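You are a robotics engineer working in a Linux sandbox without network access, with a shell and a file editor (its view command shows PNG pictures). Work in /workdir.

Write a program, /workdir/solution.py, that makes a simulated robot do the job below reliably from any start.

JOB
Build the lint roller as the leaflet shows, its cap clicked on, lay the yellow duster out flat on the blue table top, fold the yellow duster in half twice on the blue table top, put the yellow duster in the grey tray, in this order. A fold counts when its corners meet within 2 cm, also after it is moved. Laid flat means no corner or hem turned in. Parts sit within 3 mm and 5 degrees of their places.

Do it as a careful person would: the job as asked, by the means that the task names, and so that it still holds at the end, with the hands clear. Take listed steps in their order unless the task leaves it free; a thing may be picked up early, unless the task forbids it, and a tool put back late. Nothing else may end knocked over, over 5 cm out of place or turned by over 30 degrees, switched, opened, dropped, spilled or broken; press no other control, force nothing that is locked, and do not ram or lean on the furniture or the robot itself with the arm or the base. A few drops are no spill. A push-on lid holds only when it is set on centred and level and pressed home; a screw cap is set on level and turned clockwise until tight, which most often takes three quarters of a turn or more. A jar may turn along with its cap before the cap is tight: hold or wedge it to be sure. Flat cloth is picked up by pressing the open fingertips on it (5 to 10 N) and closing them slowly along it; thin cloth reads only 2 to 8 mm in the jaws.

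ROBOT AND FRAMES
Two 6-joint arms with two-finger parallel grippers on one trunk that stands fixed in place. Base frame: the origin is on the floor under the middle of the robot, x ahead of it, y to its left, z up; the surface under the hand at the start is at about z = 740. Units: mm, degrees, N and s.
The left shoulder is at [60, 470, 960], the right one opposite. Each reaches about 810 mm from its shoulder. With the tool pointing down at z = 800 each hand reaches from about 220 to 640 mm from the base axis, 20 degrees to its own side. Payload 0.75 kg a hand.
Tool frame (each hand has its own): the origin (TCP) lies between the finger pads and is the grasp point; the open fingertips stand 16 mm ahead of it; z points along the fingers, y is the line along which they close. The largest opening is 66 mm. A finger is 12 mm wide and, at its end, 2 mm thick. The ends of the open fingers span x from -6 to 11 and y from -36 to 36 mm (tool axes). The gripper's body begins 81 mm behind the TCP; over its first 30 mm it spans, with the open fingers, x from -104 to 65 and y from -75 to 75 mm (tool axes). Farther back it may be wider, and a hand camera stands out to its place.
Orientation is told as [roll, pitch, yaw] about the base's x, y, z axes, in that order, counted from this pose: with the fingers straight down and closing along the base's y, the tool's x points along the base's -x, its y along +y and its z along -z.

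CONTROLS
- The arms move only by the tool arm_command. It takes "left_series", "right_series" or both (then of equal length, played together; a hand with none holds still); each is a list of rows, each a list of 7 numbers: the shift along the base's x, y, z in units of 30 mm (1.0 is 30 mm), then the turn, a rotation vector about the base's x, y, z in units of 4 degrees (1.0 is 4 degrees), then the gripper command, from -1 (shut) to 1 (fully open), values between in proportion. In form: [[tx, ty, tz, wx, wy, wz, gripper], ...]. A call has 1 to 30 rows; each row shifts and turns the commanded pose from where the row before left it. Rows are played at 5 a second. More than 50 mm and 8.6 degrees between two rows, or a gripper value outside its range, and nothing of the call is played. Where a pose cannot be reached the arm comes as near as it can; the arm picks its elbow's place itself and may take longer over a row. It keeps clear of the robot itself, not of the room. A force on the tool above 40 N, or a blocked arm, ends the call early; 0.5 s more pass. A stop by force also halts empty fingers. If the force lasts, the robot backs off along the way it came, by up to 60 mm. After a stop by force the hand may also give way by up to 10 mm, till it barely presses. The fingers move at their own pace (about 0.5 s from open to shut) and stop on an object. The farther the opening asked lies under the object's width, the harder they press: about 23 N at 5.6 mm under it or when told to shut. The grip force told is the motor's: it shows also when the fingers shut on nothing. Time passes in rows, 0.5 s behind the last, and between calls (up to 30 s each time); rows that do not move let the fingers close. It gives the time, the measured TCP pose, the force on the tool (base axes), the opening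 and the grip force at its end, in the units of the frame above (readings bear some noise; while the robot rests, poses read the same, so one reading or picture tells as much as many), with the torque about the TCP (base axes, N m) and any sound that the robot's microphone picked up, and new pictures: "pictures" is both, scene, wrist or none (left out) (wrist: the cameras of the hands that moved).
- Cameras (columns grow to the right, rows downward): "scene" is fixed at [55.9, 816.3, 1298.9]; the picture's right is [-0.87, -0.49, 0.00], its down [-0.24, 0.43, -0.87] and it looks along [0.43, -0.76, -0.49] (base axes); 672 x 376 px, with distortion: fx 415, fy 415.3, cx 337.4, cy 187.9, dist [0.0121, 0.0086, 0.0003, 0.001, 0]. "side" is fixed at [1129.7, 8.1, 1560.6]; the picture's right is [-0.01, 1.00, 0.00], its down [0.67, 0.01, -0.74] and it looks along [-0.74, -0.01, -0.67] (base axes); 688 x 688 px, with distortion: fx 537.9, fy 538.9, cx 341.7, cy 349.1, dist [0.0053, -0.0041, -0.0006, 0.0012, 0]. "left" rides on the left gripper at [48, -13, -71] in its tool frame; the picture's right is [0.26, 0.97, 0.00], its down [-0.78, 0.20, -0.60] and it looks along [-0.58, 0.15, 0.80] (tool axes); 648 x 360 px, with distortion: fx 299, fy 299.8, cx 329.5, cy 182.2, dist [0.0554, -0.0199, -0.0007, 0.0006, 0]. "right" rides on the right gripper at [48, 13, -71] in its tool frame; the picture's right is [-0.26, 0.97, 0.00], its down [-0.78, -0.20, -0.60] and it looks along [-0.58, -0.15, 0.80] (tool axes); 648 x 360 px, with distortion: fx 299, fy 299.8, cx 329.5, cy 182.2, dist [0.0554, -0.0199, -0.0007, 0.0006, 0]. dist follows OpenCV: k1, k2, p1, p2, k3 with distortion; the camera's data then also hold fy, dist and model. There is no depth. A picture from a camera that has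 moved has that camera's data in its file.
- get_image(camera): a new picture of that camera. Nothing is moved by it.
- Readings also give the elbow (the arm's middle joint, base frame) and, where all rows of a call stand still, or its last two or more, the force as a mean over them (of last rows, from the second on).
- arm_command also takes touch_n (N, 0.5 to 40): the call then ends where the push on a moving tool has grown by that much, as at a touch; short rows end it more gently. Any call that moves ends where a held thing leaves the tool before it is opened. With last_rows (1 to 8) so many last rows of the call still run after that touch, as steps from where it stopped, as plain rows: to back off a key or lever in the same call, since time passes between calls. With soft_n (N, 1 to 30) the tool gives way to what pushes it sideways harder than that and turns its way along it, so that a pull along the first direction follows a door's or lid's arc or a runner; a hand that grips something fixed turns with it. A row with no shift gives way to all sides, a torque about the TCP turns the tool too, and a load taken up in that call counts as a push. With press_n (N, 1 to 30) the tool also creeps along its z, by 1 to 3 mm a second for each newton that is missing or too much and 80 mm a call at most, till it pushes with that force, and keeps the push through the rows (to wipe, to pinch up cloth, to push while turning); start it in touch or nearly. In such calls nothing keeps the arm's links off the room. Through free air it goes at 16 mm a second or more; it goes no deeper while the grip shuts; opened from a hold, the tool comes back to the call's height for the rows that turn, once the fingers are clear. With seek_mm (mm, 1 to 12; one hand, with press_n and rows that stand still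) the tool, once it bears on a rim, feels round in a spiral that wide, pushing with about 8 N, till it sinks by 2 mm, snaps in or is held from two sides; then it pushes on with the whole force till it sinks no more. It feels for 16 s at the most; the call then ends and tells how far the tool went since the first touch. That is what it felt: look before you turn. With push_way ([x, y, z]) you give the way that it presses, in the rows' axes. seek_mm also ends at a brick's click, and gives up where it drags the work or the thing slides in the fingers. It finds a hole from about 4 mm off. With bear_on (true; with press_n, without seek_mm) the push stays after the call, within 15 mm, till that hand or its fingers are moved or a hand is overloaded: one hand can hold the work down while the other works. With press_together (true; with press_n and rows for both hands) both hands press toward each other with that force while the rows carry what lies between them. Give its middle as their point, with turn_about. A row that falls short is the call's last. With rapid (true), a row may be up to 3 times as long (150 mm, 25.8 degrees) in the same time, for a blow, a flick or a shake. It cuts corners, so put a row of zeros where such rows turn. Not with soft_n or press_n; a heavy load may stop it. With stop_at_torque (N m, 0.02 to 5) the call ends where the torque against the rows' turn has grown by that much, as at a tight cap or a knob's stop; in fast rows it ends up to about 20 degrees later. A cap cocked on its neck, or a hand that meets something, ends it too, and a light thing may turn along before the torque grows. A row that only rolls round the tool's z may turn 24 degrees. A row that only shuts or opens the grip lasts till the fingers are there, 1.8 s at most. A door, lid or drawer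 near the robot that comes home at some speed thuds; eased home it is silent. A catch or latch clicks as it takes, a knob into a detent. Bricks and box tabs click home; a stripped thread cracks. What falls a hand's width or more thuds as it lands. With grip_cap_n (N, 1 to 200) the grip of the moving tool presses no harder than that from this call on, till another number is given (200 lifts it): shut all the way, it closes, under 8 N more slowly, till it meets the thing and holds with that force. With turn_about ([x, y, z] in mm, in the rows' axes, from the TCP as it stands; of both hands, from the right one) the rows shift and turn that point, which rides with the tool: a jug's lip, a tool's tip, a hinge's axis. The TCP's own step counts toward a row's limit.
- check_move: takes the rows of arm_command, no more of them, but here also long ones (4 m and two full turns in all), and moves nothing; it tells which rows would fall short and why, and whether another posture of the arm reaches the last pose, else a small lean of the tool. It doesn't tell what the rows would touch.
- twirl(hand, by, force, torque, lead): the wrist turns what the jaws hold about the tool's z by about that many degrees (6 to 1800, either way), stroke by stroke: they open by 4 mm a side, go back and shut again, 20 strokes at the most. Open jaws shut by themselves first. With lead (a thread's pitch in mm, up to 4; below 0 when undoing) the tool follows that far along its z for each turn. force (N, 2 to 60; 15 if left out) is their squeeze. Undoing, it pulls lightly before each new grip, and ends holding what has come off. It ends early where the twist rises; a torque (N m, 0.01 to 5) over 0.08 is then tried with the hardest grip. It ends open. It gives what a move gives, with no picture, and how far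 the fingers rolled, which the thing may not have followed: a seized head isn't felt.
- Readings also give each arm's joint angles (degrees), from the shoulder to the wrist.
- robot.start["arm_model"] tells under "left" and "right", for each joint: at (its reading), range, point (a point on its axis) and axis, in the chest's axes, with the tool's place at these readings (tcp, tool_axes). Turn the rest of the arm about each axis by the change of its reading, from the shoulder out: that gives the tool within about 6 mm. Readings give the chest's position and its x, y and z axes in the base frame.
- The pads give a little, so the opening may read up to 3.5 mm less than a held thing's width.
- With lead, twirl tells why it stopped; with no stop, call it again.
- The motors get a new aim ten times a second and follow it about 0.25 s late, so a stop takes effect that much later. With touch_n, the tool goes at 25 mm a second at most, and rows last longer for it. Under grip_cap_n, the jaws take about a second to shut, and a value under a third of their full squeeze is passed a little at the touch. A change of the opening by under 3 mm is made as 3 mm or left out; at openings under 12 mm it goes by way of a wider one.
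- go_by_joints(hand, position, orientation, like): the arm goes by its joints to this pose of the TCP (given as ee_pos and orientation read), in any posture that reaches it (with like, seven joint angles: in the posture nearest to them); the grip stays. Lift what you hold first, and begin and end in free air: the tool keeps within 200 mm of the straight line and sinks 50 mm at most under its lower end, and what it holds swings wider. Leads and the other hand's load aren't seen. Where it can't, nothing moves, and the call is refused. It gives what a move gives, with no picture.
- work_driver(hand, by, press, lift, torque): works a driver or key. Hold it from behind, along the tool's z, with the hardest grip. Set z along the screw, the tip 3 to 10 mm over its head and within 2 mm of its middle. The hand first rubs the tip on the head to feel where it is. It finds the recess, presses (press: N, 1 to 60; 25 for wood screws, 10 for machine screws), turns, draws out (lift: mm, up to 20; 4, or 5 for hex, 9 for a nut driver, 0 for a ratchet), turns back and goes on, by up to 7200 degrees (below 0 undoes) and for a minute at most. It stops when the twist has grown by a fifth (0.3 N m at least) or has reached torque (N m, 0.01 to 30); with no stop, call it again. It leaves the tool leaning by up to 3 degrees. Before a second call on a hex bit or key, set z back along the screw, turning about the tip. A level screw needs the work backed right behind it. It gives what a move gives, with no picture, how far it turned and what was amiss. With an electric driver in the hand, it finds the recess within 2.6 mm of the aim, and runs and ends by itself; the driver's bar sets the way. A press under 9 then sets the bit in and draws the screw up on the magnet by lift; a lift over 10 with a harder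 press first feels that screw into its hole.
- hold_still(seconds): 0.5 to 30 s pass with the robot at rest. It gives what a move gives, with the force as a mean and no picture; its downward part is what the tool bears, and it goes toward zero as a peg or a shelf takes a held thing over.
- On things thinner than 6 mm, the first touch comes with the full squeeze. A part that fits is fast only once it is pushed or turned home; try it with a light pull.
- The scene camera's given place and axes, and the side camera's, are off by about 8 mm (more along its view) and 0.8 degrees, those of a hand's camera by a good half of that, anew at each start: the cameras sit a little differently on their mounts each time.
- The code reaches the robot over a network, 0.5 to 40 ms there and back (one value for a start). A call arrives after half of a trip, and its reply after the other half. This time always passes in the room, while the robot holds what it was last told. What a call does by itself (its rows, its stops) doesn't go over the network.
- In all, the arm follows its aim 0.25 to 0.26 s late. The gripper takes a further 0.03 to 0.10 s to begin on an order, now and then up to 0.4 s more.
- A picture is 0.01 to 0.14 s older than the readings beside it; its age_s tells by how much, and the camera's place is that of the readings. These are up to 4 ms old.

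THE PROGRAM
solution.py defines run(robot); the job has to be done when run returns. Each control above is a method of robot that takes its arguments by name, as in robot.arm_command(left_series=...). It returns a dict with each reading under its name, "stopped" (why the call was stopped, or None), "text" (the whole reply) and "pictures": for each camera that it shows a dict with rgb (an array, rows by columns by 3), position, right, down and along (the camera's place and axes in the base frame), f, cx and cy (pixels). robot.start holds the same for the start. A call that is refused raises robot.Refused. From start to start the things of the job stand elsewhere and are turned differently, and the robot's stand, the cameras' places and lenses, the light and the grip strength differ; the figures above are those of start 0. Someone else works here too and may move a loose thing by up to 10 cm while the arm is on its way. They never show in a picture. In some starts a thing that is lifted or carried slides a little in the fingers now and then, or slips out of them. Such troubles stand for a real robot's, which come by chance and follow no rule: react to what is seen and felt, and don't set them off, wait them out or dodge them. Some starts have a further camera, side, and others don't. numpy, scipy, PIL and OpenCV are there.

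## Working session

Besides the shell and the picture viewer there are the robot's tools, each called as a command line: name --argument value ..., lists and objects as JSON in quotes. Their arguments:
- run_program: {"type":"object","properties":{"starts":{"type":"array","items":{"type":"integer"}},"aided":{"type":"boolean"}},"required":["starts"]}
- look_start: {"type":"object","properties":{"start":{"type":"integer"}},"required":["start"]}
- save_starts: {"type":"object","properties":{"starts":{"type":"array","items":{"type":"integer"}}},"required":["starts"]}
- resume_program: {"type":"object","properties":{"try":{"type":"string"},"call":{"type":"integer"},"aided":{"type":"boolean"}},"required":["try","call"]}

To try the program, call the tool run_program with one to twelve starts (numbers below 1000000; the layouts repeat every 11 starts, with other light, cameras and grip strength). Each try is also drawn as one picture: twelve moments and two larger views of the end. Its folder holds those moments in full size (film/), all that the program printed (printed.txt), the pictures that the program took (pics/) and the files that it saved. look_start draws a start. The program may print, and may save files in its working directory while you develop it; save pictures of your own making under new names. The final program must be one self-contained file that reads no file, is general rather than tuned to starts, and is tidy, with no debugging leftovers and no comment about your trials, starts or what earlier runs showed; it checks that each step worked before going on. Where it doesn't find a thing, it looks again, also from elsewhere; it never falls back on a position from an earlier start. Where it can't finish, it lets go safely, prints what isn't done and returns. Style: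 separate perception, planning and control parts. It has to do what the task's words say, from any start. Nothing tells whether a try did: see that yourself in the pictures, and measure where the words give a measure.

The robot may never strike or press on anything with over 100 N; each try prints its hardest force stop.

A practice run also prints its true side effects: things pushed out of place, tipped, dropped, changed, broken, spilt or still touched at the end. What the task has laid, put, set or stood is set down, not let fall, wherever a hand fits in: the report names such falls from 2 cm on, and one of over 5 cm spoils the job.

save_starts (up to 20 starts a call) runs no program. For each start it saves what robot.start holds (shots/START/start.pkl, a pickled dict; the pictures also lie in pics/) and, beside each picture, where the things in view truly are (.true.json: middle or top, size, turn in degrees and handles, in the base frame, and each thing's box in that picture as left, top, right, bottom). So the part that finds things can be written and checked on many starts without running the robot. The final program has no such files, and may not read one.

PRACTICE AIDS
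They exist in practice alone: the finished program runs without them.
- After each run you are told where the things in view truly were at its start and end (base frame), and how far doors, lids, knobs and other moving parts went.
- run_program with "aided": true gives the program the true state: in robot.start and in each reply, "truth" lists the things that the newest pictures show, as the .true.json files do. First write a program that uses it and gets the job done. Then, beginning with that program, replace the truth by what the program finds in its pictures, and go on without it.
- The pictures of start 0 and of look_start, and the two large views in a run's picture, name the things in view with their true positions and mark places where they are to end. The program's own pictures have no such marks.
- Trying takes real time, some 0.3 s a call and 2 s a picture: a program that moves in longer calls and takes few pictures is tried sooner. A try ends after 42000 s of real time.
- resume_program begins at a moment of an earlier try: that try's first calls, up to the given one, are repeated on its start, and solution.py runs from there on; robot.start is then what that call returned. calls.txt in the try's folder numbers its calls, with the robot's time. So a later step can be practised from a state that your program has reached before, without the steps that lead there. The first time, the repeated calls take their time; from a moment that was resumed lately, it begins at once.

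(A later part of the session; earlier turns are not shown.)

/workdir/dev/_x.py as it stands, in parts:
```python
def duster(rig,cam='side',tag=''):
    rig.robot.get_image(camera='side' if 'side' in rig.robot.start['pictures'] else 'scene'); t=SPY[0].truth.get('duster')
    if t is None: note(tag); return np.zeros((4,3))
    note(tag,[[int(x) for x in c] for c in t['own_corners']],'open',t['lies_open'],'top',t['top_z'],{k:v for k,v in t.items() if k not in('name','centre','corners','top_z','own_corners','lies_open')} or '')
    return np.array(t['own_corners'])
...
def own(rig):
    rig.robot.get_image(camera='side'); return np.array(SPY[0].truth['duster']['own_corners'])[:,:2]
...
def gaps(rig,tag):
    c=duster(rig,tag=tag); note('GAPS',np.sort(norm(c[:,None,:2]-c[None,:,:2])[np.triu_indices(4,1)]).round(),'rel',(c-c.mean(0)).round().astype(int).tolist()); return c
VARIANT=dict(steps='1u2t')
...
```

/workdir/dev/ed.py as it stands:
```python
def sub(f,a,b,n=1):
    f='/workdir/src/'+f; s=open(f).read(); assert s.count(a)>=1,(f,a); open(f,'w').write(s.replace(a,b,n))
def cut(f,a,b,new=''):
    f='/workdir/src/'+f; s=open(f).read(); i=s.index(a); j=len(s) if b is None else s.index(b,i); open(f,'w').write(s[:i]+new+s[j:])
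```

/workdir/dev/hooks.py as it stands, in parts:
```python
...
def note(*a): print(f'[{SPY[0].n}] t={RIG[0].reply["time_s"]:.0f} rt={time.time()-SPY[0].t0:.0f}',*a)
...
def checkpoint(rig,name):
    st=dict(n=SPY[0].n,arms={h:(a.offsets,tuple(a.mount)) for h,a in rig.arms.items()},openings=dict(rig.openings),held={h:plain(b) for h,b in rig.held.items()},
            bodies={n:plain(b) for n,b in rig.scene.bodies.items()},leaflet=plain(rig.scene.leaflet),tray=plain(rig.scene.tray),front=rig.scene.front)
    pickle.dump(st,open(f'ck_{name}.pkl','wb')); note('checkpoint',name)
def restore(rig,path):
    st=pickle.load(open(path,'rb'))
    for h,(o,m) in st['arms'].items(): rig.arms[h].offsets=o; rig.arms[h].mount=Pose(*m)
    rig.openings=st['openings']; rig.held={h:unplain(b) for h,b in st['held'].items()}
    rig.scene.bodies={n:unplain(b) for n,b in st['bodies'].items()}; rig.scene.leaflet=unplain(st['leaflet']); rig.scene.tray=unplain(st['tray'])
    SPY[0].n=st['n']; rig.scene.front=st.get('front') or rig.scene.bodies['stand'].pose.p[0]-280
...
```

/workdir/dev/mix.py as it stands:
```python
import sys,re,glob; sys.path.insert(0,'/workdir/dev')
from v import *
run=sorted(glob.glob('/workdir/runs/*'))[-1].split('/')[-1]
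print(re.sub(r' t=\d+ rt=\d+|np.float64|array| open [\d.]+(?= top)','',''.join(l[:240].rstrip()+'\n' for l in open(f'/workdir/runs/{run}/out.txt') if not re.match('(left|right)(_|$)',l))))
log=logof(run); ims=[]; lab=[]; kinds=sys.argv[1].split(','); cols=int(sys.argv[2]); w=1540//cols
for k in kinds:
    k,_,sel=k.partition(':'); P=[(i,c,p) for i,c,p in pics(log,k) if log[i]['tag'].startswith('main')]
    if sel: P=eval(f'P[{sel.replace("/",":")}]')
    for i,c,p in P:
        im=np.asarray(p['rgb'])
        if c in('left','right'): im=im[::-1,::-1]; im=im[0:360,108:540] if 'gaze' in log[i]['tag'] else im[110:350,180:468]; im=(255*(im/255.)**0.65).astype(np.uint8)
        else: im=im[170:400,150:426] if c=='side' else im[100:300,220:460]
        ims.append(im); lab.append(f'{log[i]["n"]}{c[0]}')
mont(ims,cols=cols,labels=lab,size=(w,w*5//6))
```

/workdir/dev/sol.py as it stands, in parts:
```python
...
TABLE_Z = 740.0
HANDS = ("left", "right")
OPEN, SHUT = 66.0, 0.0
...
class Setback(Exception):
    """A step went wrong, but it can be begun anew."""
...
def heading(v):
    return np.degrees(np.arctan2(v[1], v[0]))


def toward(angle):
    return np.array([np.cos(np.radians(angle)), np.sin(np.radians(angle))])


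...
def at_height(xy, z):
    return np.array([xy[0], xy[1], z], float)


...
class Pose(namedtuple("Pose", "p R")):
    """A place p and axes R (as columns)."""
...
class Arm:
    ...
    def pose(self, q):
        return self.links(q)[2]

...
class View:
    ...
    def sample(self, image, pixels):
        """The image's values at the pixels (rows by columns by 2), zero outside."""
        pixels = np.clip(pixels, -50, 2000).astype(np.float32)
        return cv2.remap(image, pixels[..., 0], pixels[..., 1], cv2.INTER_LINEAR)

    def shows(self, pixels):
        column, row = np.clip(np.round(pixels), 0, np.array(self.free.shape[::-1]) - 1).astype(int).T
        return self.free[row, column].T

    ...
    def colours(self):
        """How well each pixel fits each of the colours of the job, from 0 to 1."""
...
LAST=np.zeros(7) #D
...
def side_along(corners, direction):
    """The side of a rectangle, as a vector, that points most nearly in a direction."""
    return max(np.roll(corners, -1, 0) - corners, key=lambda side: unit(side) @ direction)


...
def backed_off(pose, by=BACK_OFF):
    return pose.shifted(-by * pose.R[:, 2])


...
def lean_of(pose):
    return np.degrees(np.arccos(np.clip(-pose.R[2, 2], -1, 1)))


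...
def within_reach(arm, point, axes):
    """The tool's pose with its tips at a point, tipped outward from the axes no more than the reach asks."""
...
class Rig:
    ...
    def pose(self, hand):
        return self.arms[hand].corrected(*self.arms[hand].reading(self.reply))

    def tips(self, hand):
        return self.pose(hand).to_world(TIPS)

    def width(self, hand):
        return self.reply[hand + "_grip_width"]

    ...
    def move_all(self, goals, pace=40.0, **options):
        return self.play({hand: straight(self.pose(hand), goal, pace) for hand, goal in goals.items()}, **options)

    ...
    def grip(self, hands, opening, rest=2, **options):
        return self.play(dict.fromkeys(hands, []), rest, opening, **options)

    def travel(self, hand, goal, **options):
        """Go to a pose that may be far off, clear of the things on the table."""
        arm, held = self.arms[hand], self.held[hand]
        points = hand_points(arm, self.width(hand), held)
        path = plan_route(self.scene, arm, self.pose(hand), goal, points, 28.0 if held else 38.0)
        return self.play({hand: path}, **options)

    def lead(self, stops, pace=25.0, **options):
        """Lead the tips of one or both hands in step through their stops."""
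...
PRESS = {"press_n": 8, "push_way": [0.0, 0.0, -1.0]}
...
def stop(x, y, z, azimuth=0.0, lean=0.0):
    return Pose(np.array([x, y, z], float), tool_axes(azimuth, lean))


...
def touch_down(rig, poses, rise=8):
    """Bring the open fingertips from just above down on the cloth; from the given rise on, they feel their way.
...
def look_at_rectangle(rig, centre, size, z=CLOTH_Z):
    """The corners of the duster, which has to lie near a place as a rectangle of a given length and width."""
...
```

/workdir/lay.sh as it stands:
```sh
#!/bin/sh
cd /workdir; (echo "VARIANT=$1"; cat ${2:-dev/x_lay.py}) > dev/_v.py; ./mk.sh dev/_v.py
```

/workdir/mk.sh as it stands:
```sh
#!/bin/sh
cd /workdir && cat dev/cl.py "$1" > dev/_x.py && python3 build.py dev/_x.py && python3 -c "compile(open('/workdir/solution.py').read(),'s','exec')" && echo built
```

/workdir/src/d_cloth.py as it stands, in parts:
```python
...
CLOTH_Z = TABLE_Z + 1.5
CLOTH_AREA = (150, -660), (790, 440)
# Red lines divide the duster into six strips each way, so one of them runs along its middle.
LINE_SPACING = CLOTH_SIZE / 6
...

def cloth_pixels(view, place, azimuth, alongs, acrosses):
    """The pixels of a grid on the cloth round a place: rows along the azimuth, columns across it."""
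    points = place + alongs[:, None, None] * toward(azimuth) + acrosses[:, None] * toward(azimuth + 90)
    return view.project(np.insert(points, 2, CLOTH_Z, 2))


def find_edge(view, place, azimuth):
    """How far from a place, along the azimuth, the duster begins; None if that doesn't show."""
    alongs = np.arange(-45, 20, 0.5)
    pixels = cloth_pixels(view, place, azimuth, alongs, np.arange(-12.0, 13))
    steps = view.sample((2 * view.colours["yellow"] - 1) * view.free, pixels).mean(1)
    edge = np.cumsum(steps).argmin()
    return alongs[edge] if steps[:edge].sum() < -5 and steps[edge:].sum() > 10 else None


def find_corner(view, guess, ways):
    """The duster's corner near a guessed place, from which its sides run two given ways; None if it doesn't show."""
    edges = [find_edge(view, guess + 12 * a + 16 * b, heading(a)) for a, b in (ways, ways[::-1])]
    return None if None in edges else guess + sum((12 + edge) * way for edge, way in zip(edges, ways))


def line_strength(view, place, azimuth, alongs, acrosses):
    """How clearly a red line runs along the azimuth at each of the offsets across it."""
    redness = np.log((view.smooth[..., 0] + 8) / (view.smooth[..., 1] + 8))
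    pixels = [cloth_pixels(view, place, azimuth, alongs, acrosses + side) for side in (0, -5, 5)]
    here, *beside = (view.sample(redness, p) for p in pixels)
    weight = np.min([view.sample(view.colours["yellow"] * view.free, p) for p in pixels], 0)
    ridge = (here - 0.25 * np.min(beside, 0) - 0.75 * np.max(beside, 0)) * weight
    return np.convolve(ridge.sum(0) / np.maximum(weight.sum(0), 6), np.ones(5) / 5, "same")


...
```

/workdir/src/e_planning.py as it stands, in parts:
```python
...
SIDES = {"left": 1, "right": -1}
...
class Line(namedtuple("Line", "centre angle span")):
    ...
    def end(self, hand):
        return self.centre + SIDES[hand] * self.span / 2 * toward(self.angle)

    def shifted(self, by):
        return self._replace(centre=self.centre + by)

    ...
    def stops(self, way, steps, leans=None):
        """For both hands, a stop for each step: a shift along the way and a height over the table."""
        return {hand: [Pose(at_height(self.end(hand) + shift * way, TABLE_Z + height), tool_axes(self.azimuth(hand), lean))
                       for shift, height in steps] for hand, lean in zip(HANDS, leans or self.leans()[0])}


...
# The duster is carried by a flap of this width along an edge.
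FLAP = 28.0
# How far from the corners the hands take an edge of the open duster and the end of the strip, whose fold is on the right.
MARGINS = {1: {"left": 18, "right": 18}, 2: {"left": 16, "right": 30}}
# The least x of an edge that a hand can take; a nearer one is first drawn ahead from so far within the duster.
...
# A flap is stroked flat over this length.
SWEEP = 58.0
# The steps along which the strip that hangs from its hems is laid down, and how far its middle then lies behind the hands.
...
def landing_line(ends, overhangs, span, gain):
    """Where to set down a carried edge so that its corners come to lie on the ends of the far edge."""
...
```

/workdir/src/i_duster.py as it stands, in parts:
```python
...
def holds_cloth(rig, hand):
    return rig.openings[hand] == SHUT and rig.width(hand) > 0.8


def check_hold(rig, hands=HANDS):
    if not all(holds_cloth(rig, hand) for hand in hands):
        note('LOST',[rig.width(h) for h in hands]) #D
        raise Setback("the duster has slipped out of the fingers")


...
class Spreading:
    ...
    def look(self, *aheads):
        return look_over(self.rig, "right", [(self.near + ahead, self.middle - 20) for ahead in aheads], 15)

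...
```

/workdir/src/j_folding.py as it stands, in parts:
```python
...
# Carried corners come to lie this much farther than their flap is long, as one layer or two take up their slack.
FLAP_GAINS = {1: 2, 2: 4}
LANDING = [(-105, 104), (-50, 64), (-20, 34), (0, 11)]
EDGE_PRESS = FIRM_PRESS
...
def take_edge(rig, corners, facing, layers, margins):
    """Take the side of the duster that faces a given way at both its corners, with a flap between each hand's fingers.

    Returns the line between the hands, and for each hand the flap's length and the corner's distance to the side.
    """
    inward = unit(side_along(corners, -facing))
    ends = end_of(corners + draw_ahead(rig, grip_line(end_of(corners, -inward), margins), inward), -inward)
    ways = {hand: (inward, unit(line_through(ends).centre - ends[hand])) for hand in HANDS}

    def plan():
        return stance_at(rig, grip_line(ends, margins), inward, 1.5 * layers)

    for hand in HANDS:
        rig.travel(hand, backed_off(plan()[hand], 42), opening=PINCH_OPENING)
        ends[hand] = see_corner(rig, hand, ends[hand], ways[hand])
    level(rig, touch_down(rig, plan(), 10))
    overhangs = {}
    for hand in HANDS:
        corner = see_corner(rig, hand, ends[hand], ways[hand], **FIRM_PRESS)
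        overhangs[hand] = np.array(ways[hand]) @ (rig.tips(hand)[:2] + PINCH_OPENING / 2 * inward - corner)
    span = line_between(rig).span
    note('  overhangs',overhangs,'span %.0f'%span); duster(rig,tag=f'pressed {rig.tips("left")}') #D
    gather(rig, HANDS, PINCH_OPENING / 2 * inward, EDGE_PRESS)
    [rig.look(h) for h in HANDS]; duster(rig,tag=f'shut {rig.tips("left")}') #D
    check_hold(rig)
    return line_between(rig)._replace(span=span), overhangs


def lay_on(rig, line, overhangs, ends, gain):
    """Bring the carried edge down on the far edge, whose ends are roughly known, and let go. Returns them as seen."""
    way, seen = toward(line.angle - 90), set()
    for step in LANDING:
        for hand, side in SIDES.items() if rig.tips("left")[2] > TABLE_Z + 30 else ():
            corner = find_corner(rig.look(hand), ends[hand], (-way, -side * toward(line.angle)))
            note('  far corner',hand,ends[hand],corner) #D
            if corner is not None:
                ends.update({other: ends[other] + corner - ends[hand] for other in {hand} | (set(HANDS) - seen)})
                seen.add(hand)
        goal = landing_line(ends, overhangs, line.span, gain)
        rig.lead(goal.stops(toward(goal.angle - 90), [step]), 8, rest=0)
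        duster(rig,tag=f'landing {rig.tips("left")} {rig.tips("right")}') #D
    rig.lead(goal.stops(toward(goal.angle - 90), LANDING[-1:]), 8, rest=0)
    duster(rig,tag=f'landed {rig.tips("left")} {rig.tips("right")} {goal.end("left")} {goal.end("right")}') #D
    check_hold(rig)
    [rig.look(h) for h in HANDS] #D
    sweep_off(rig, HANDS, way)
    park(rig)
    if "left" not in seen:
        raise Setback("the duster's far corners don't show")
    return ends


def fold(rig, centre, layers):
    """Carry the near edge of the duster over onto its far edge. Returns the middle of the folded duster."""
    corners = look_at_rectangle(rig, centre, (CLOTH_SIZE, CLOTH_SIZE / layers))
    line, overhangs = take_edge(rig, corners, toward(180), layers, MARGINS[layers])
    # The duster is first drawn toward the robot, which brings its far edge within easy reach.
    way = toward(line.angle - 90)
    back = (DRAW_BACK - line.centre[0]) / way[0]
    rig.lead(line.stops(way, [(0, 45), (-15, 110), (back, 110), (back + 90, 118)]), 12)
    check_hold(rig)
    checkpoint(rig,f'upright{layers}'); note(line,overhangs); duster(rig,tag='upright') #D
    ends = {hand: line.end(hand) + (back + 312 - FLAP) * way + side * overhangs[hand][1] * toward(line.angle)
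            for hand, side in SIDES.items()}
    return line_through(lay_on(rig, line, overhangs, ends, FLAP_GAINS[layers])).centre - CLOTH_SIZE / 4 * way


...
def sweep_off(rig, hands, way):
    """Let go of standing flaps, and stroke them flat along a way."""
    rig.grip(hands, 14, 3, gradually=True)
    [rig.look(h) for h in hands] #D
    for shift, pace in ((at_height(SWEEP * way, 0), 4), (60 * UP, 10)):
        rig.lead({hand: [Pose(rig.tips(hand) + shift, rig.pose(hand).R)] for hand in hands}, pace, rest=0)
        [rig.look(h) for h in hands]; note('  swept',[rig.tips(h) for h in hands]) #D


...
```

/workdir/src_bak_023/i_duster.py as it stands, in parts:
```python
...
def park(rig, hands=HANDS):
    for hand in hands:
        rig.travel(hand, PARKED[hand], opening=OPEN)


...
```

View /workdir/view/m.png

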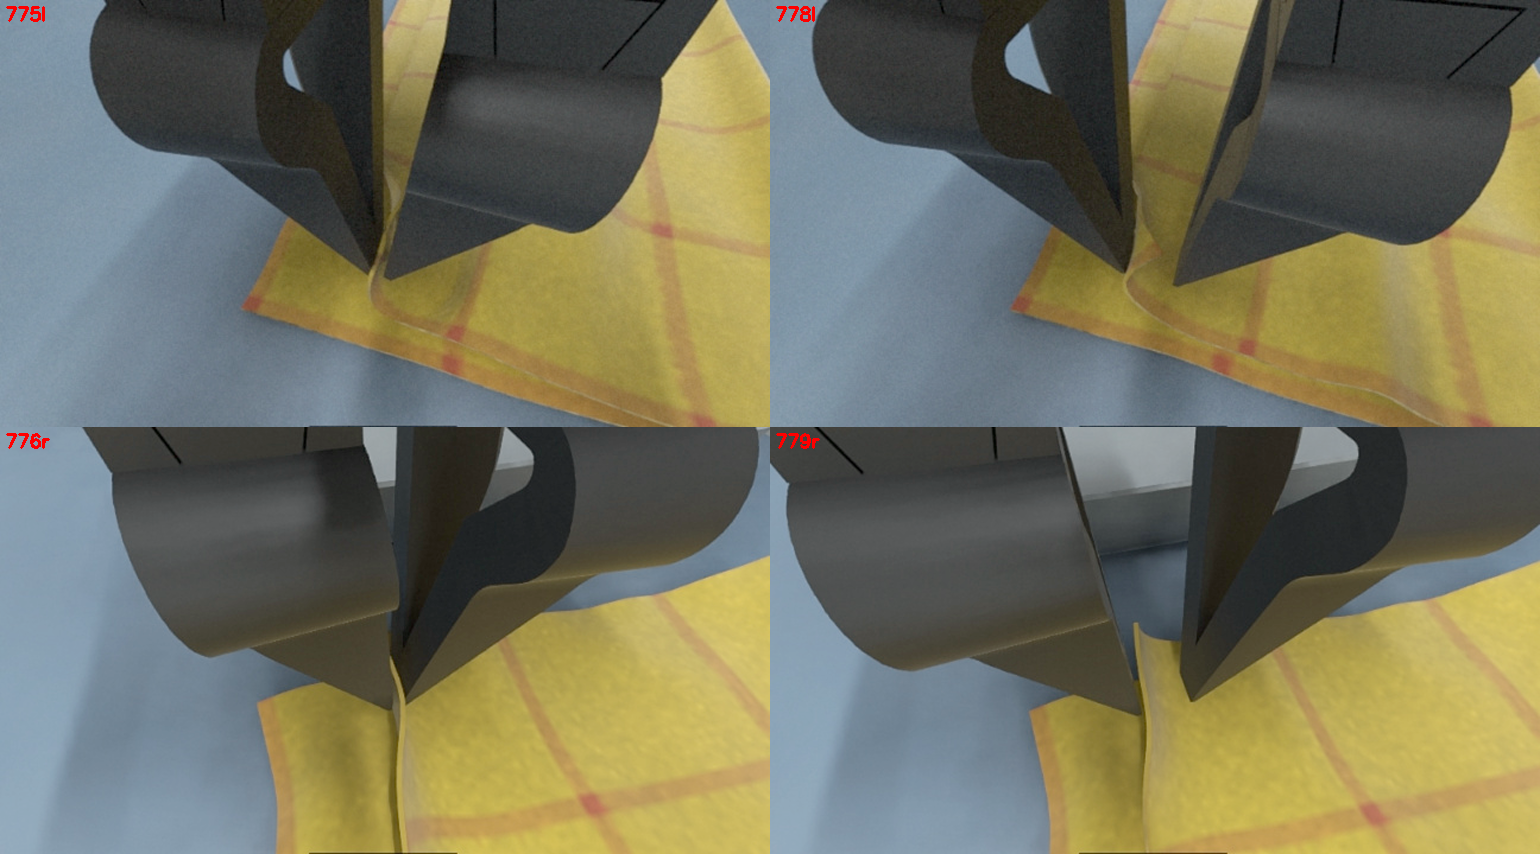

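```bash
cd /workdir; cat > /tmp/e.py <<'EOF'
import sys; sys.path.insert(0,'dev')
from ed import *
E='e_planning.py'; J='j_folding.py'; D='d_cloth.py'
s=open('src/'+D).read(); s=s[:s.index("def line_strength(")]+'''def find_line(view, place, way, alongs, z=CLOTH_Z):
    """At which of some distances from a place a red line crosses a given way on the duster; None if none shows."""
    redness = np.log((view.smooth[..., 0] + 8) / (view.smooth[..., 1] + 8))
    pixels = [cloth_pixels(view, place, heading(way), alongs + side, np.arange(-24.0, 25), z) for side in (0, -5, 5)]
    here, *beside = (view.sample(redness, p) for p in pixels)
    weight = np.min([view.sample(view.colours["yellow"] * view.free, p) for p in pixels], 0)
    ridge = (here - 0.25 * np.min(beside, 0) - 0.75 * np.max(beside, 0)) * weight
    strength = np.convolve(ridge.sum(1) / np.maximum(weight.sum(1), 10), np.ones(5) / 5, "same")
    LAST[0]=round(strength.max(),3) #D
    return alongs[strength.argmax()] if strength.max() > 0.02 else None
'''
open('src/'+D,'w').write(s)
sub(D,"# Red lines divide the duster into six strips each way, so one of them runs along its middle.","# Red lines divide the duster into six strips each way.")
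sub(D,"def cloth_pixels(view, place, azimuth, alongs, acrosses):","def cloth_pixels(view, place, azimuth, alongs, acrosses, z):")
sub(D,"np.insert(points, 2, CLOTH_Z, 2)","np.insert(points, 2, z, 2)")
sub(D,"def find_edge(view, place, azimuth):","def find_edge(view, place, azimuth, z):")
sub(D,"np.arange(-12.0, 13))","np.arange(-12.0, 13), z)")
sub(D,"def find_corner(view, guess, ways):","def find_corner(view, guess, ways, z=CLOTH_Z + 2):")
sub(D,"heading(a)) for a, b","heading(a), z) for a, b")
sub(E,"FLAP = 28.0","FLAP = 26.0")
sub(J,'''    [rig.look(h) for h in HANDS]; duster(rig,tag=f'shut {rig.tips("left")}') #D
    check_hold(rig)
''','''    check_hold(rig)
    rig.lead({hand: [Pose(at_height(rig.tips(hand)[:2] - 12 * inward, TABLE_Z + 7), rig.pose(hand).R)] for hand in HANDS}, 4)
    for hand in HANDS:
        line = find_line(rig.look(hand), rig.tips(hand)[:2], inward, np.arange(18, 54, 0.5), CLOTH_Z + 2 * layers)
        note('  =FLAP',hand,overhangs[hand][0].round(),line and round(LINE_SPACING-line),LAST[0],'w',rig.width(hand),'h',round(rig.tips(hand)[2]-740)) #D
        if line is not None:
            overhangs[hand][0] = LINE_SPACING - line
    duster(rig,tag=f'shut {rig.tips("left")} {rig.tips("right")}') #D
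''')
sub(J,'''    [rig.look(h) for h in HANDS] #D
    sweep_off(rig, HANDS, way)
    park(rig)
    if "left"''','''    for h,side in SIDES.items(): #D
        v=rig.look(h); c=find_corner(v,ends[h],(-way,-side*toward(line.angle))); l=find_line(v,rig.tips(h)[:2],-way,np.arange(18,54,.5),CLOTH_Z+5) #D
        note('  =AT',h,'line',l,LAST[0],'short',None if c is None or l is None else round((c-rig.tips(h)[:2])@way+l-LINE_SPACING)) #D
    sweep_off(rig, HANDS, way)
    park(rig)
    if "left"''')
sub(J,'''    rig.grip(hands, 14, 3, gradually=True)
''','''    rig.move_all({hand: rig.pose(hand).shifted(at_height(8 * way, 0)) for hand in hands}, 2.7, rest=0, opening=14, gradually=True)
''')
sub(E,"SWEEP = 58.0","SWEEP = 46.0")
sub('i_duster.py',"rig.width(hand) > 0.8","rig.width(hand) > 0.5")
EOF
python3 /tmp/e.py;  ./lay.sh "dict(steps='1')" dev/x_n1.py; cat > dev/p.sh <<'EOF'
#!/bin/sh
# picture + filtered log of last run
cd /workdir; python3 dev/mix.py "$1" "$2" | grep -E "${3:-.}" | sed -E 's/  +/ /g' | cut -c1-${4:-200}
EOF
chmod +x dev/p.sh
```

```text
built
```

resume_program --try "036_start58" --call 703 --aided true

```text
start 58: the program ran to its end; ended at 1183 s after 90 calls; force stops 0; side effects: none; picture: runs/078_start58/film.png
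truly, at the start (base frame, mm): roller drum middle [322.0, 168.0, 784.0], turned -48.0 degrees; bearing ring middle [306.0, 338.0, 746.0], turned -147.0 degrees; fresh lint roll middle [402.0, 222.0, 790.0], turned 15.0 degrees; roller cover middle [610.0, 371.0, 802.0], turned -35.0 degrees; roller end cap middle [212.0, 192.0, 749.0], turned 137.0 degrees; yellow duster middle [517.0, -117.0, 762.0], its own corners [[605.0, -31.0, 768.0], [506.0, -91.0, 741.0], [398.0, -151.0, 741.0], [585.0, -128.0, 768.0]], 20% lying open; blue table top top [560.0, -45.0, 740.0], turned -90.0 degrees; tray top [390.0, -390.0, 744.0], turned -90.0 degrees; lint roller handle middle [490.0, 225.0, 849.0], turned -90.0 degrees
truly, at the end (base frame, mm): roller cover middle [488.0, 224.0, 903.0], turned 15.0 degrees; yellow duster middle [434.0, -20.0, 743.0], its own corners [[559.0, 136.0, 744.0], [495.0, -207.0, 743.0], [484.0, -200.0, 745.0], [529.0, 128.0, 753.0]], 51% lying open; blue table top top [560.0, -45.0, 740.0], turned -90.0 degrees; tray top [390.0, -390.0, 744.0], turned -90.0 degrees; grey tray middle [390.0, -390.0, 755.0], turned -90.0 degrees; lint roller handle middle [489.0, 225.0, 849.0], turned -90.0 degrees
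```

```bash
cd /workdir; dev/p.sh left:2/3,left:-4/,right:5/6,right:-4/ 5 '=|shut|land|far c|GAPS|SETB|Error'
```

```text
[711] GAPS [349. 352. 353. 356. 496. 501.]
[757] =FLAP left 28.0 19 0.169 w 1.7 h 5
[758] =FLAP right 27.0 19 0.164 w 1.3 h 8
[759] shut [278.7 117.6 745.3] [ 271.5 -214. 748.3] [[613, 120, 744], [578, -226, 743], [278, -217, 762], [280, 130, 746]] top 762.0
[760] Line(centre=([275.1, -48.2]), angle=(88.76376159098018), span=(318.4246673247362)) {'left': ([18.8, 21.1]), 'right': ([18.8, 13.6])}
[762] far corner left [474.8 127.8] [500.9 131.8]
[763] far corner right [ 493.3 -221.2] None
[765] landing [372.3 111.5 842.5] [ 364.5 -204.3 842.6] [[499, 137, 744], [493, -210, 743], [370, -206, 856], [374, 123, 843]] top 856.0
[766] far corner left [500.9 131.8] [499.9 132.3]
[767] far corner right [ 492.3 -220.7] None
[769] landing [425.7 113.6 803.2] [ 422.3 -205.7 803.6] [[505, 139, 744], [492, -209, 743], [428, -207, 817], [427, 126, 804]] top 817.0
[770] far corner left [499.9 132.3] [504.5 135.2]
[771] far corner right [ 496.9 -217.8] [ 485.4 -215. ]
[773] landing [463.5 117.7 772.9] [ 443.7 -199.7 774.4] [[528, 140, 744], [491, -208, 743], [449, -201, 787], [465, 130, 774]] top 787.0
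[774] far corner left [504.5 135.2] [525.6 138.2]
[775] far corner right [ 485.4 -215. ] [ 485. -212.5]
[777] landing [501.9 119.1 750.5] [ 464.5 -196.5 750.6] [[556, 137, 744], [496, -206, 743], [470, -197, 764], [504, 131, 751]] top 768.0
[779] landed [503. 119.6 750.2] [ 466.4 -196.1 750.5] [502.4 119.7] [ 465.9 -196.6] [[557, 138, 743], [496, -206, 743], [472, -197, 764], [505, 132, 751]] top 768.0
[780] =AT left line None -0.003 short None
[781] =AT right line 39.5 0.143 short None
[793] =FOLD1 [[559, 136, 744], [495, -207, 743], [484, -200, 745], [529, 128, 753]] top 757.0
[793] GAPS [ 13. 31. 331. 337. 344. 349.] rel [[42, 172, -2], [-22, -171, -3], [-33, -164, -1], [12, 164, 7]]
```

View /workdir/view/m.png

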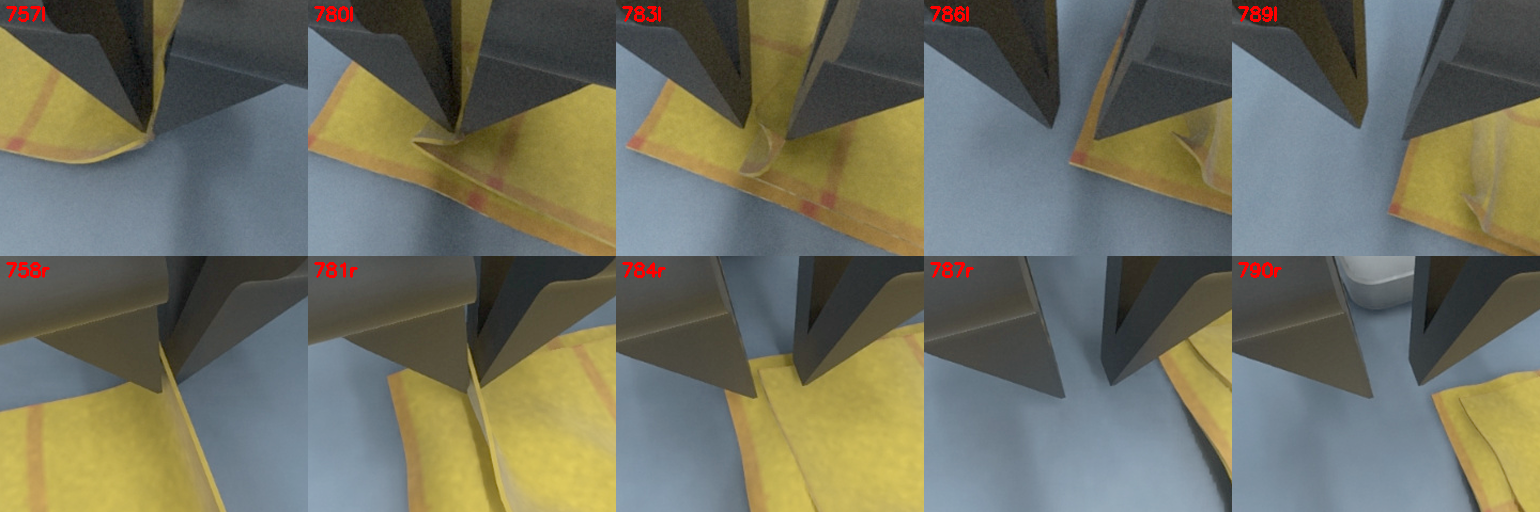

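```bash
cd /workdir; cat > /tmp/e.py <<'EOF'
import sys; sys.path.insert(0,'dev')
from ed import *
E='e_planning.py'; J='j_folding.py'; D='d_cloth.py'
sub(E,'MARGINS = {1: {"left": 18, "right": 18}, 2: {"left": 16, "right": 30}}','MARGINS = {1: {"left": 13, "right": 15}, 2: {"left": 14, "right": 30}}')
sub(E,"FLAP = 26.0","FLAP = 28.0")
sub(J,"LANDING = [(-105, 104), (-50, 64), (-20, 34), (0, 11)]","LANDING = [(-105, 124), (-69, 104), (-33, 64), (-15, 36), (0, 11)]")
sub(J,"FLAP_GAINS = {1: 2, 2: 4}","FLAP_GAINS = {1: 0, 2: 4}")
sub(J,"(back + 90, 118)]","(back + 90, 122)]")
cut(J,"def lay_on(","    check_hold(rig)\n    for h,side",'''def see_far_edge(rig, line, ends):
    """Where the cameras show the ends of the edge that lies ahead of the hands, given roughly."""
    way, across = toward(line.angle - 90), toward(line.angle)
    views = {hand: rig.look(hand) for hand in HANDS}
    corner = find_corner(views["left"], ends["left"], (-way, -across))
    if corner is None:
        raise Setback("the duster's far corner doesn't show")
    right = ends["right"] + corner - ends["left"]
    edge = find_edge(views["right"], right - 12 * way + 35 * across, heading(-way), CLOTH_Z + 2)
    note('  far corner',ends['left'],corner,right,edge) #D
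    return {"left": corner, "right": right if edge is None else right - (12 + edge) * way}


def lay_on(rig, line, overhangs, ends, gain):
    """Bring the carried edge down on the far edge, whose ends are roughly known, and let go. Returns them as seen."""
    way = toward(line.angle - 90)
    for step in LANDING:
        if rig.tips("left")[2] > TABLE_Z + 50:
            ends = see_far_edge(rig, line, ends)
        goal = landing_line(ends, overhangs, line.span, gain)
        rig.lead(goal.stops(toward(goal.angle - 90), [step]), 8, rest=0)
        duster(rig,tag=f'landing {rig.tips("left")} {rig.tips("right")}') #D
    rig.lead(goal.stops(toward(goal.angle - 90), LANDING[-1:]), 8, rest=0)
    duster(rig,tag=f'landed {rig.tips("left")} {rig.tips("right")} {goal.end("left")} {goal.end("right")}') #D
''')
sub(J,'''    if "left" not in seen:
        raise Setback("the duster's far corners don't show")
''','')
sub(J,"c=find_corner(v,ends[h],(-way,-side*toward(line.angle)));","p=rig.tips(h)[:2]+12*way+(h=='right')*25*toward(line.angle); c=find_edge(v,p,heading(-way),CLOTH_Z+2); c=None if c is None else p-c*way;")
cut(D,"    pixels = [cloth_pixels(view, place, heading(way), alongs + side","    LAST[0]=round(strength",'''    pixels = [np.hstack([cloth_pixels(view, place, heading(way), alongs + side + more, np.arange(-24.0, 25, 1 + more // 50), z)
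                         for more in (0, LINE_SPACING)]) for side in (0, -5, 5)]
    here, *beside = (view.sample(redness, p) for p in pixels)
    weight = np.min([view.sample(view.colours["yellow"] * view.free, p) for p in pixels], 0)
    ridge = (here - 0.25 * np.min(beside, 0) - 0.75 * np.max(beside, 0)) * weight
    strength = np.convolve(ridge.sum(1) / np.maximum(weight.sum(1), 10), np.ones(5) / 5, "same")
''')
EOF
python3 /tmp/e.py;  ./lay.sh "dict(steps='1')" dev/x_n1.py
```

```text
built
```

resume_program --try "036_start58" --call 703 --aided true

```text
start 58: the program ran to its end; ended at 1179 s after 86 calls; force stops 0; side effects: none; picture: runs/079_start58/film.png
truly, at the start (base frame, mm): roller drum middle [322.0, 168.0, 784.0], turned -48.0 degrees; bearing ring middle [306.0, 338.0, 746.0], turned -147.0 degrees; fresh lint roll middle [402.0, 222.0, 790.0], turned 15.0 degrees; roller cover middle [610.0, 371.0, 802.0], turned -35.0 degrees; roller end cap middle [212.0, 192.0, 749.0], turned 137.0 degrees; yellow duster middle [517.0, -117.0, 762.0], its own corners [[605.0, -31.0, 768.0], [506.0, -91.0, 741.0], [398.0, -151.0, 741.0], [585.0, -128.0, 768.0]], 20% lying open; blue table top top [560.0, -45.0, 740.0], turned -90.0 degrees; tray top [390.0, -390.0, 744.0], turned -90.0 degrees; lint roller handle middle [490.0, 225.0, 849.0], turned -90.0 degrees
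truly, at the end (base frame, mm): roller cover middle [488.0, 224.0, 903.0], turned 15.0 degrees; yellow duster middle [395.0, -42.0, 743.0], its own corners [[480.0, 135.0, 744.0], [483.0, -213.0, 742.0], [476.0, -220.0, 744.0], [481.0, 127.0, 748.0]], 51% lying open; blue table top top [560.0, -45.0, 740.0], turned -90.0 degrees; tray top [390.0, -390.0, 744.0], turned -90.0 degrees; grey tray middle [390.0, -390.0, 755.0], turned -90.0 degrees; lint roller handle middle [489.0, 225.0, 849.0], turned -90.0 degrees
```

```bash
cd /workdir; dev/p.sh left:2/3,left:-4/,right:5/6,right:-4/ 5 '=|shut|land|far c|SETB|Error'
```

```text
[751] =FLAP left 30.0 30 0.057 w 2.0 h 8
[752] =FLAP right 27.0 20 0.163 w 1.7 h 9
[753] shut [290.6 114.8 748.3] [ 276.5 -212.9 748.8] [[604, 126, 744], [582, -222, 743], [282, -216, 749], [292, 116, 767]] top 767.0
[754] Line(centre=([283.6, -49.1]), angle=(87.53043040692606), span=(328.9361348223503)) {'left': ([29.8, 13.5]), 'right': ([20.3, 10.2])}
[757] far corner [476.4 120.8] [486.5 122.3] [ 471.3 -230. ] None
[759] landing [350.2 111.6 864.1] [ 343.6 -215.6 862.1] [[486, 128, 744], [477, -219, 743], [349, -217, 862], [351, 113, 883]] top 883.0
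[761] far corner [486.5 122.3] [486.5 122.8] [ 471.3 -229.5] None
[763] landing [386.5 111.6 843.5] [ 382. -217.7 844. ] [[486, 128, 744], [477, -219, 743], [388, -218, 844], [388, 113, 862]] top 862.0
[765] far corner [486.5 122.8] [486. 123.4] [ 470.8 -229. ] None
[767] landing [422.7 110.7 804.3] [ 416.8 -216.1 804.1] [[486, 128, 744], [477, -219, 743], [423, -217, 804], [424, 112, 823]] top 823.0
[769] far corner [486. 123.4] [485.5 123.4] [ 470.3 -229. ] -9.5
[771] landing [439. 112.2 774.4] [ 431.7 -217.3 776.5] [[486, 128, 744], [477, -219, 743], [437, -218, 776], [440, 114, 793]] top 793.0
[773] landing [455.9 111.4 752.6] [ 447.2 -217.3 751.5] [[485, 128, 746], [477, -219, 743], [453, -217, 751], [457, 114, 772]] top 772.0
[775] landed [454.3 111.2 749.5] [ 446.1 -217.3 749.8] [455.4 111.3] [ 447.8 -217.6] [[478, 135, 743], [476, -219, 743], [452, -218, 750], [455, 114, 769]] top 769.0
[776] =AT left line 21.5 0.102 short -14
[777] =AT right line 36.5 0.115 short 0
[789] =FOLD1 [[480, 135, 744], [483, -213, 742], [476, -220, 744], [481, 127, 748]] top 751.0
```

View /workdir/view/m.png

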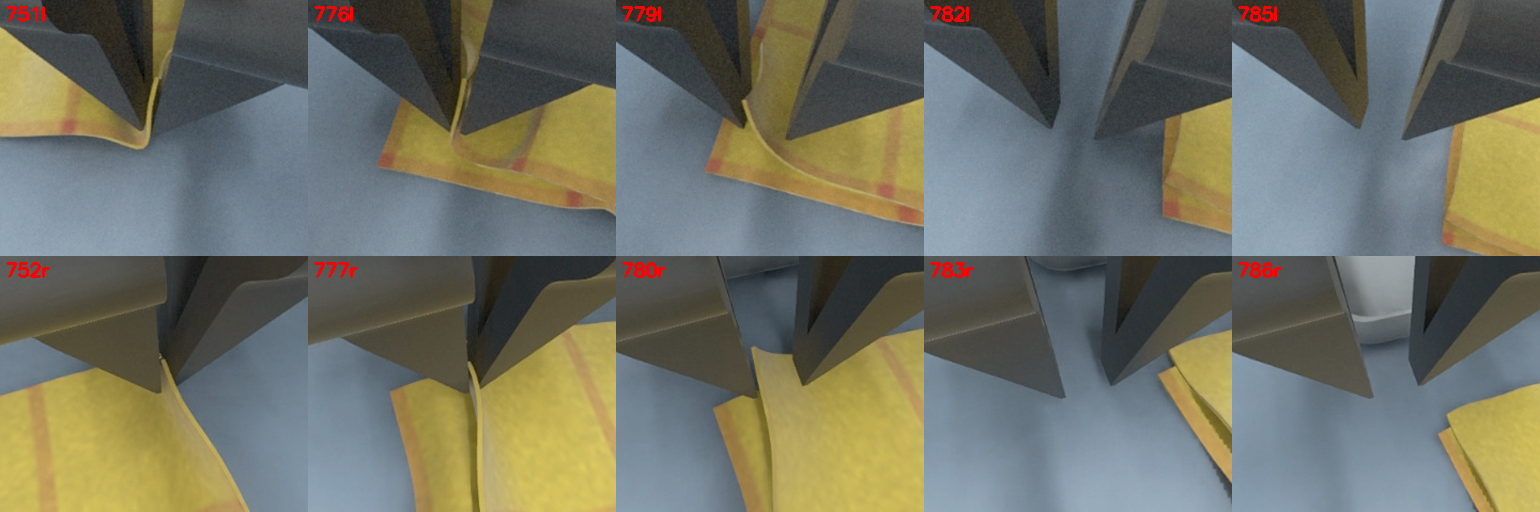

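```bash
cd /workdir; sed -i 's/MARGINS = {1: {"left": 13, "right": 15}/MARGINS = {1: {"left": 13, "right": 18}/' src/e_planning.py; ./lay.sh "dict(steps='1u2t')" dev/x_n1.py
```

```text
built
```

resume_program --try "036_start58" --call 703 --aided true

```text
start 58: the program ran to its end; ended at 1358 s after 201 calls; force stops 0; side effects: lr duster is still touched; picture: runs/080_start58/film.png
truly, at the start (base frame, mm): roller drum middle [322.0, 168.0, 784.0], turned -48.0 degrees; bearing ring middle [306.0, 338.0, 746.0], turned -147.0 degrees; fresh lint roll middle [402.0, 222.0, 790.0], turned 15.0 degrees; roller cover middle [610.0, 371.0, 802.0], turned -35.0 degrees; roller end cap middle [212.0, 192.0, 749.0], turned 137.0 degrees; yellow duster middle [517.0, -117.0, 762.0], its own corners [[605.0, -31.0, 768.0], [506.0, -91.0, 741.0], [398.0, -151.0, 741.0], [585.0, -128.0, 768.0]], 20% lying open; blue table top top [560.0, -45.0, 740.0], turned -90.0 degrees; tray top [390.0, -390.0, 744.0], turned -90.0 degrees; lint roller handle middle [490.0, 225.0, 849.0], turned -90.0 degrees
truly, at the end (base frame, mm): roller cover middle [488.0, 224.0, 903.0], turned 15.0 degrees; yellow duster middle [328.0, -119.0, 767.0], its own corners [[252.0, -190.0, 751.0], [343.0, -11.0, 747.0], [477.0, 10.0, 748.0], [273.0, -54.0, 877.0]], 35% lying open; blue table top top [560.0, -45.0, 740.0], turned -90.0 degrees; tray top [390.0, -390.0, 744.0], turned -90.0 degrees; grey tray middle [390.0, -390.0, 755.0], turned -90.0 degrees; lint roller handle middle [489.0, 225.0, 849.0], turned -90.0 degrees
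```

```bash
cd /workdir; dev/p.sh side:11/ 7 '=|shut|landed|laid|turned|RECT|SETB|Error|swept|stop'
```

```text
[711] RECT (350.0, 350.0) sides [348.5 351.3 354.9 357.3] faults [1.8 4. ] [[582, 126, 746], [574, -223, 743], [222, -223, 741], [229, 133, 741]] top 749.0
[748] =FLAP left 29.0 21 0.1 w 2.0 h 8
[749] =FLAP right 29.0 20 0.163 w 2.0 h 9
[750] shut [291.7 110.2 747.7] [ 289. -208.1 748.8] [[607, 126, 743], [583, -223, 743], [295, -224, 758], [293, 123, 748]] top 760.0
[751] Line(centre=([290.3, -48.9]), angle=(89.52139823481438), span=(325.3518732392053)) {'left': ([20.8, 13.2]), 'right': ([19.8, 15.8])}
[772] landed [464. 113.7 747.3] [ 455.1 -211.5 749.4] [464.8 113.7] [ 456.1 -211.5] [[486, 131, 746], [480, -218, 743], [460, -225, 759], [465, 126, 747]] top 761.0
[773] =AT left line 37.5 0.177 short 1
[774] =AT right line 36.0 0.057 short -4
[780] swept [([524.9, 122. , 747.5]), ([ 512.2, -221.3, 746.3])]
[783] swept [([524.4, 122. , 799.7]), ([ 511.4, -222. , 800.6])]
[786] =FOLD1 [[499, 133, 742], [480, -216, 742], [480, -217, 744], [491, 130, 751]] top 751.0
[793] RECT (350.0, 175.0) sides [174. 356.4 175.9 361.1] faults [14.1 3.9] [[499, 133, 742], [480, -216, 742], [480, -217, 744], [491, 130, 751]] top 751.0
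[793] laying Line(centre=([405.6, -74.8]), angle=174, span=319.0) -2
[823] =FLAP left 26.0 34 0.085 w 3.3 h 4
[824] =FLAP right 31.0 28 0.133 w 9.6 h 5
[825] shut [476.9 124.2 743.9] [ 457.6 -206.3 744.6] [[480, 142, 750], [463, -203, 755], [469, -212, 762], [479, 130, 763]] top 763.0
[828] turned [[224, -215, 917], [429, -78, 757], [566, -246, 932], [235, -208, 932]] top 932.0
[833] laid [243.5 -58.2 754.3] [568.3 -91. 752.7] [[234, -53, 759], [440, -48, 749], [571, -82, 772], [249, -55, 773]] top 773.0
[839] swept [([248.7, -5. , 756.7]), ([573.5, -39.3, 747.7])]
[842] swept [([250. , -7.5, 816.8]), ([574.6, -38.3, 800.7])]
[844] checkpoint turned
[845] =TURNED [[240, -37, 743], [440, -17, 753], [584, -6, 747], [247, -35, 756]] top 765.0
[852] RECT (350.0, 175.0) sides [350.5 177.7 348.8 165.5] faults [37.3 24.8] [[240, -37, 743], [440, -17, 753], [584, -6, 747], [247, -35, 756]] top 765.0
[898] =FLAP left 29.0 24 0.035 w 1.7 h 4
[899] =FLAP right 26.0 21 0.137 w 2.6 h 7
[900] shut [276. -44.5 744.6] [ 288.7 -176.5 746.9] [[263, -43, 754], [462, 0, 745], [597, 12, 748], [280, -46, 760]] top 763.0
[901] Line(centre=([ 282.4, -110.5]), angle=(95.49872862526747), span=(124.99372743926837)) {'left': ([24.3, 15. ]), 'right': ([21.3, 33. ])}
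[904] SETBACK the duster's far corner doesn't show
```

View /workdir/view/m.png

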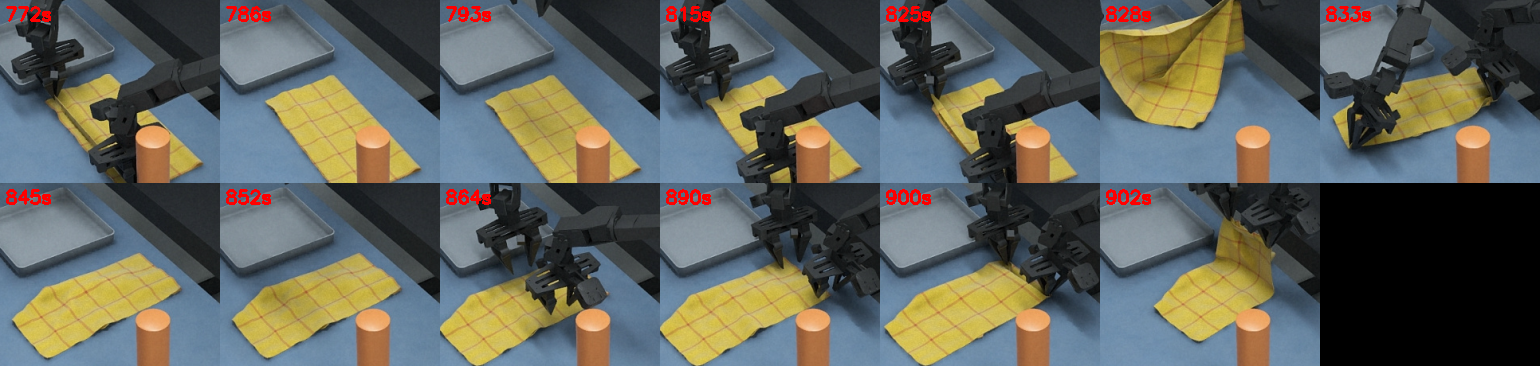

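```bash
cd /workdir; grep -n "checkpoint fold1" runs/080_start58/out.txt; cat > dev/x_g3.py <<'EOF'
def main(rig,spy):
    V=dict(ck='080_start58/ck_fold1',a=115,b=65,goal=(410,-70),press=10,pace=6,n=1); V.update(VARIANT); globals().update({k:v for k,v in V.items() if k.isupper()})
    restore(rig,f'/workdir/runs/{V["ck"]}.pkl')
    c=look_at_rectangle(rig,own(rig).mean(0)-[87,0],(350.,175.)); centre=c.mean(0); angle=heading(side_along(c,toward(90)))
    press={**PRESS,'press_n':V['press']}
    def at(share,z):
        an=angle+share*(180-angle); mid=centre+share*(V['goal']-centre)
        return {h:stop(*(mid+s*(V['a']*toward(an)+V['b']*toward(an+90))),TABLE_Z+z,an-180) for h,s in SIDES.items()}
    poses={h:within_reach(rig.arms[h],*p) for h,p in at(0,2).items()}
    for h in HANDS: rig.travel(h,backed_off(poses[h],42),opening=SHUT)
    globals()['PINCH_OPENING']=SHUT; touch_down(rig,poses); globals()['PINCH_OPENING']=44.
    for k in range(1,4):
        S=[at(s,3) for s in np.linspace(k-1,k,4)[1:]/3]
        rig.lead({h:[s[h] for s in S] for h in HANDS},V['pace'],rest=0,**press); duster(rig,tag=f'=turn {[(rig.tips(h)-S[-1][h].p,round(lean_of(rig.pose(h)))) for h in HANDS]}')
    rig.move_all({h:backed_off(rig.pose(h),60) for h in HANDS},10); park(rig); checkpoint(rig,'turned'); gaps(rig,'=TURNED')
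    look_at_rectangle(rig,np.array(V['goal']),(350.,175.))
EOF
./lay.sh "dict()" dev/x_g3.py
```

```text
33:[785] t=1175 rt=185 checkpoint fold1
built
```

resume_program --try "080_start58" --call 785 --aided true

```text
start 58: the program ran to its end; ended at 1233 s after 36 calls; force stops 0; side effects: none; picture: runs/081_start58/film.png
truly, at the start (base frame, mm): roller drum middle [322.0, 168.0, 784.0], turned -48.0 degrees; bearing ring middle [306.0, 338.0, 746.0], turned -147.0 degrees; fresh lint roll middle [402.0, 222.0, 790.0], turned 15.0 degrees; roller cover middle [610.0, 371.0, 802.0], turned -35.0 degrees; roller end cap middle [212.0, 192.0, 749.0], turned 137.0 degrees; yellow duster middle [517.0, -117.0, 762.0], its own corners [[605.0, -31.0, 768.0], [506.0, -91.0, 741.0], [398.0, -151.0, 741.0], [585.0, -128.0, 768.0]], 20% lying open; blue table top top [560.0, -45.0, 740.0], turned -90.0 degrees; tray top [390.0, -390.0, 744.0], turned -90.0 degrees; lint roller handle middle [490.0, 225.0, 849.0], turned -90.0 degrees
truly, at the end (base frame, mm): roller cover middle [488.0, 224.0, 903.0], turned 15.0 degrees; yellow duster middle [406.0, -66.0, 743.0], its own corners [[245.0, 32.0, 742.0], [582.0, 10.0, 743.0], [577.0, 12.0, 744.0], [248.0, 24.0, 751.0]], 49% lying open; blue table top top [560.0, -45.0, 740.0], turned -90.0 degrees; tray top [390.0, -390.0, 744.0], turned -90.0 degrees; grey tray middle [390.0, -390.0, 755.0], turned -90.0 degrees; lint roller handle middle [489.0, 225.0, 849.0], turned -90.0 degrees
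```

```bash
cd /workdir; dev/p.sh side:1/6,right:-3/ 4 '=|RECT|SETB|Error|stop|checkp' 260
```

```text
[793] RECT (350.0, 175.0) sides [173.2 356.2 175.1 361.4] faults [21.5 3.8] [[499, 133, 742], [480, -216, 742], [480, -217, 744], [491, 130, 751]] top 751.0
[806] =turn [(([ 7.6, 5.8, -0.4]), 1), (([ 1.2, -0.1, -0.9]), 1)] [[411, 153, 742], [561, -166, 744], [562, -165, 748], [406, 146, 751]] top 752.0
[808] =turn [(([ 0.2, -1.2, -0.1]), 0), (([ 6.9, -5.1, -0.6]), 13)] [[313, 106, 742], [610, -87, 743], [610, -86, 749], [312, 97, 751]] top 753.0
[810] =turn [(([-4.2, -2.6, 0.6]), 19), (([ 4.7, -0.5, 1. ]), 22)] [[244, 21, 742], [598, 12, 743], [597, 12, 746], [248, 13, 751]] top 752.0
[813] checkpoint turned
[814] =TURNED [[245, 32, 742], [582, 10, 743], [577, 12, 744], [248, 24, 751]] top 757.0
[821] RECT (350.0, 175.0) sides [358.5 172.4 338.6 177. ] faults [ 6. 49.1] [[245, 32, 742], [582, 10, 743], [577, 12, 744], [248, 24, 751]] top 757.0
```

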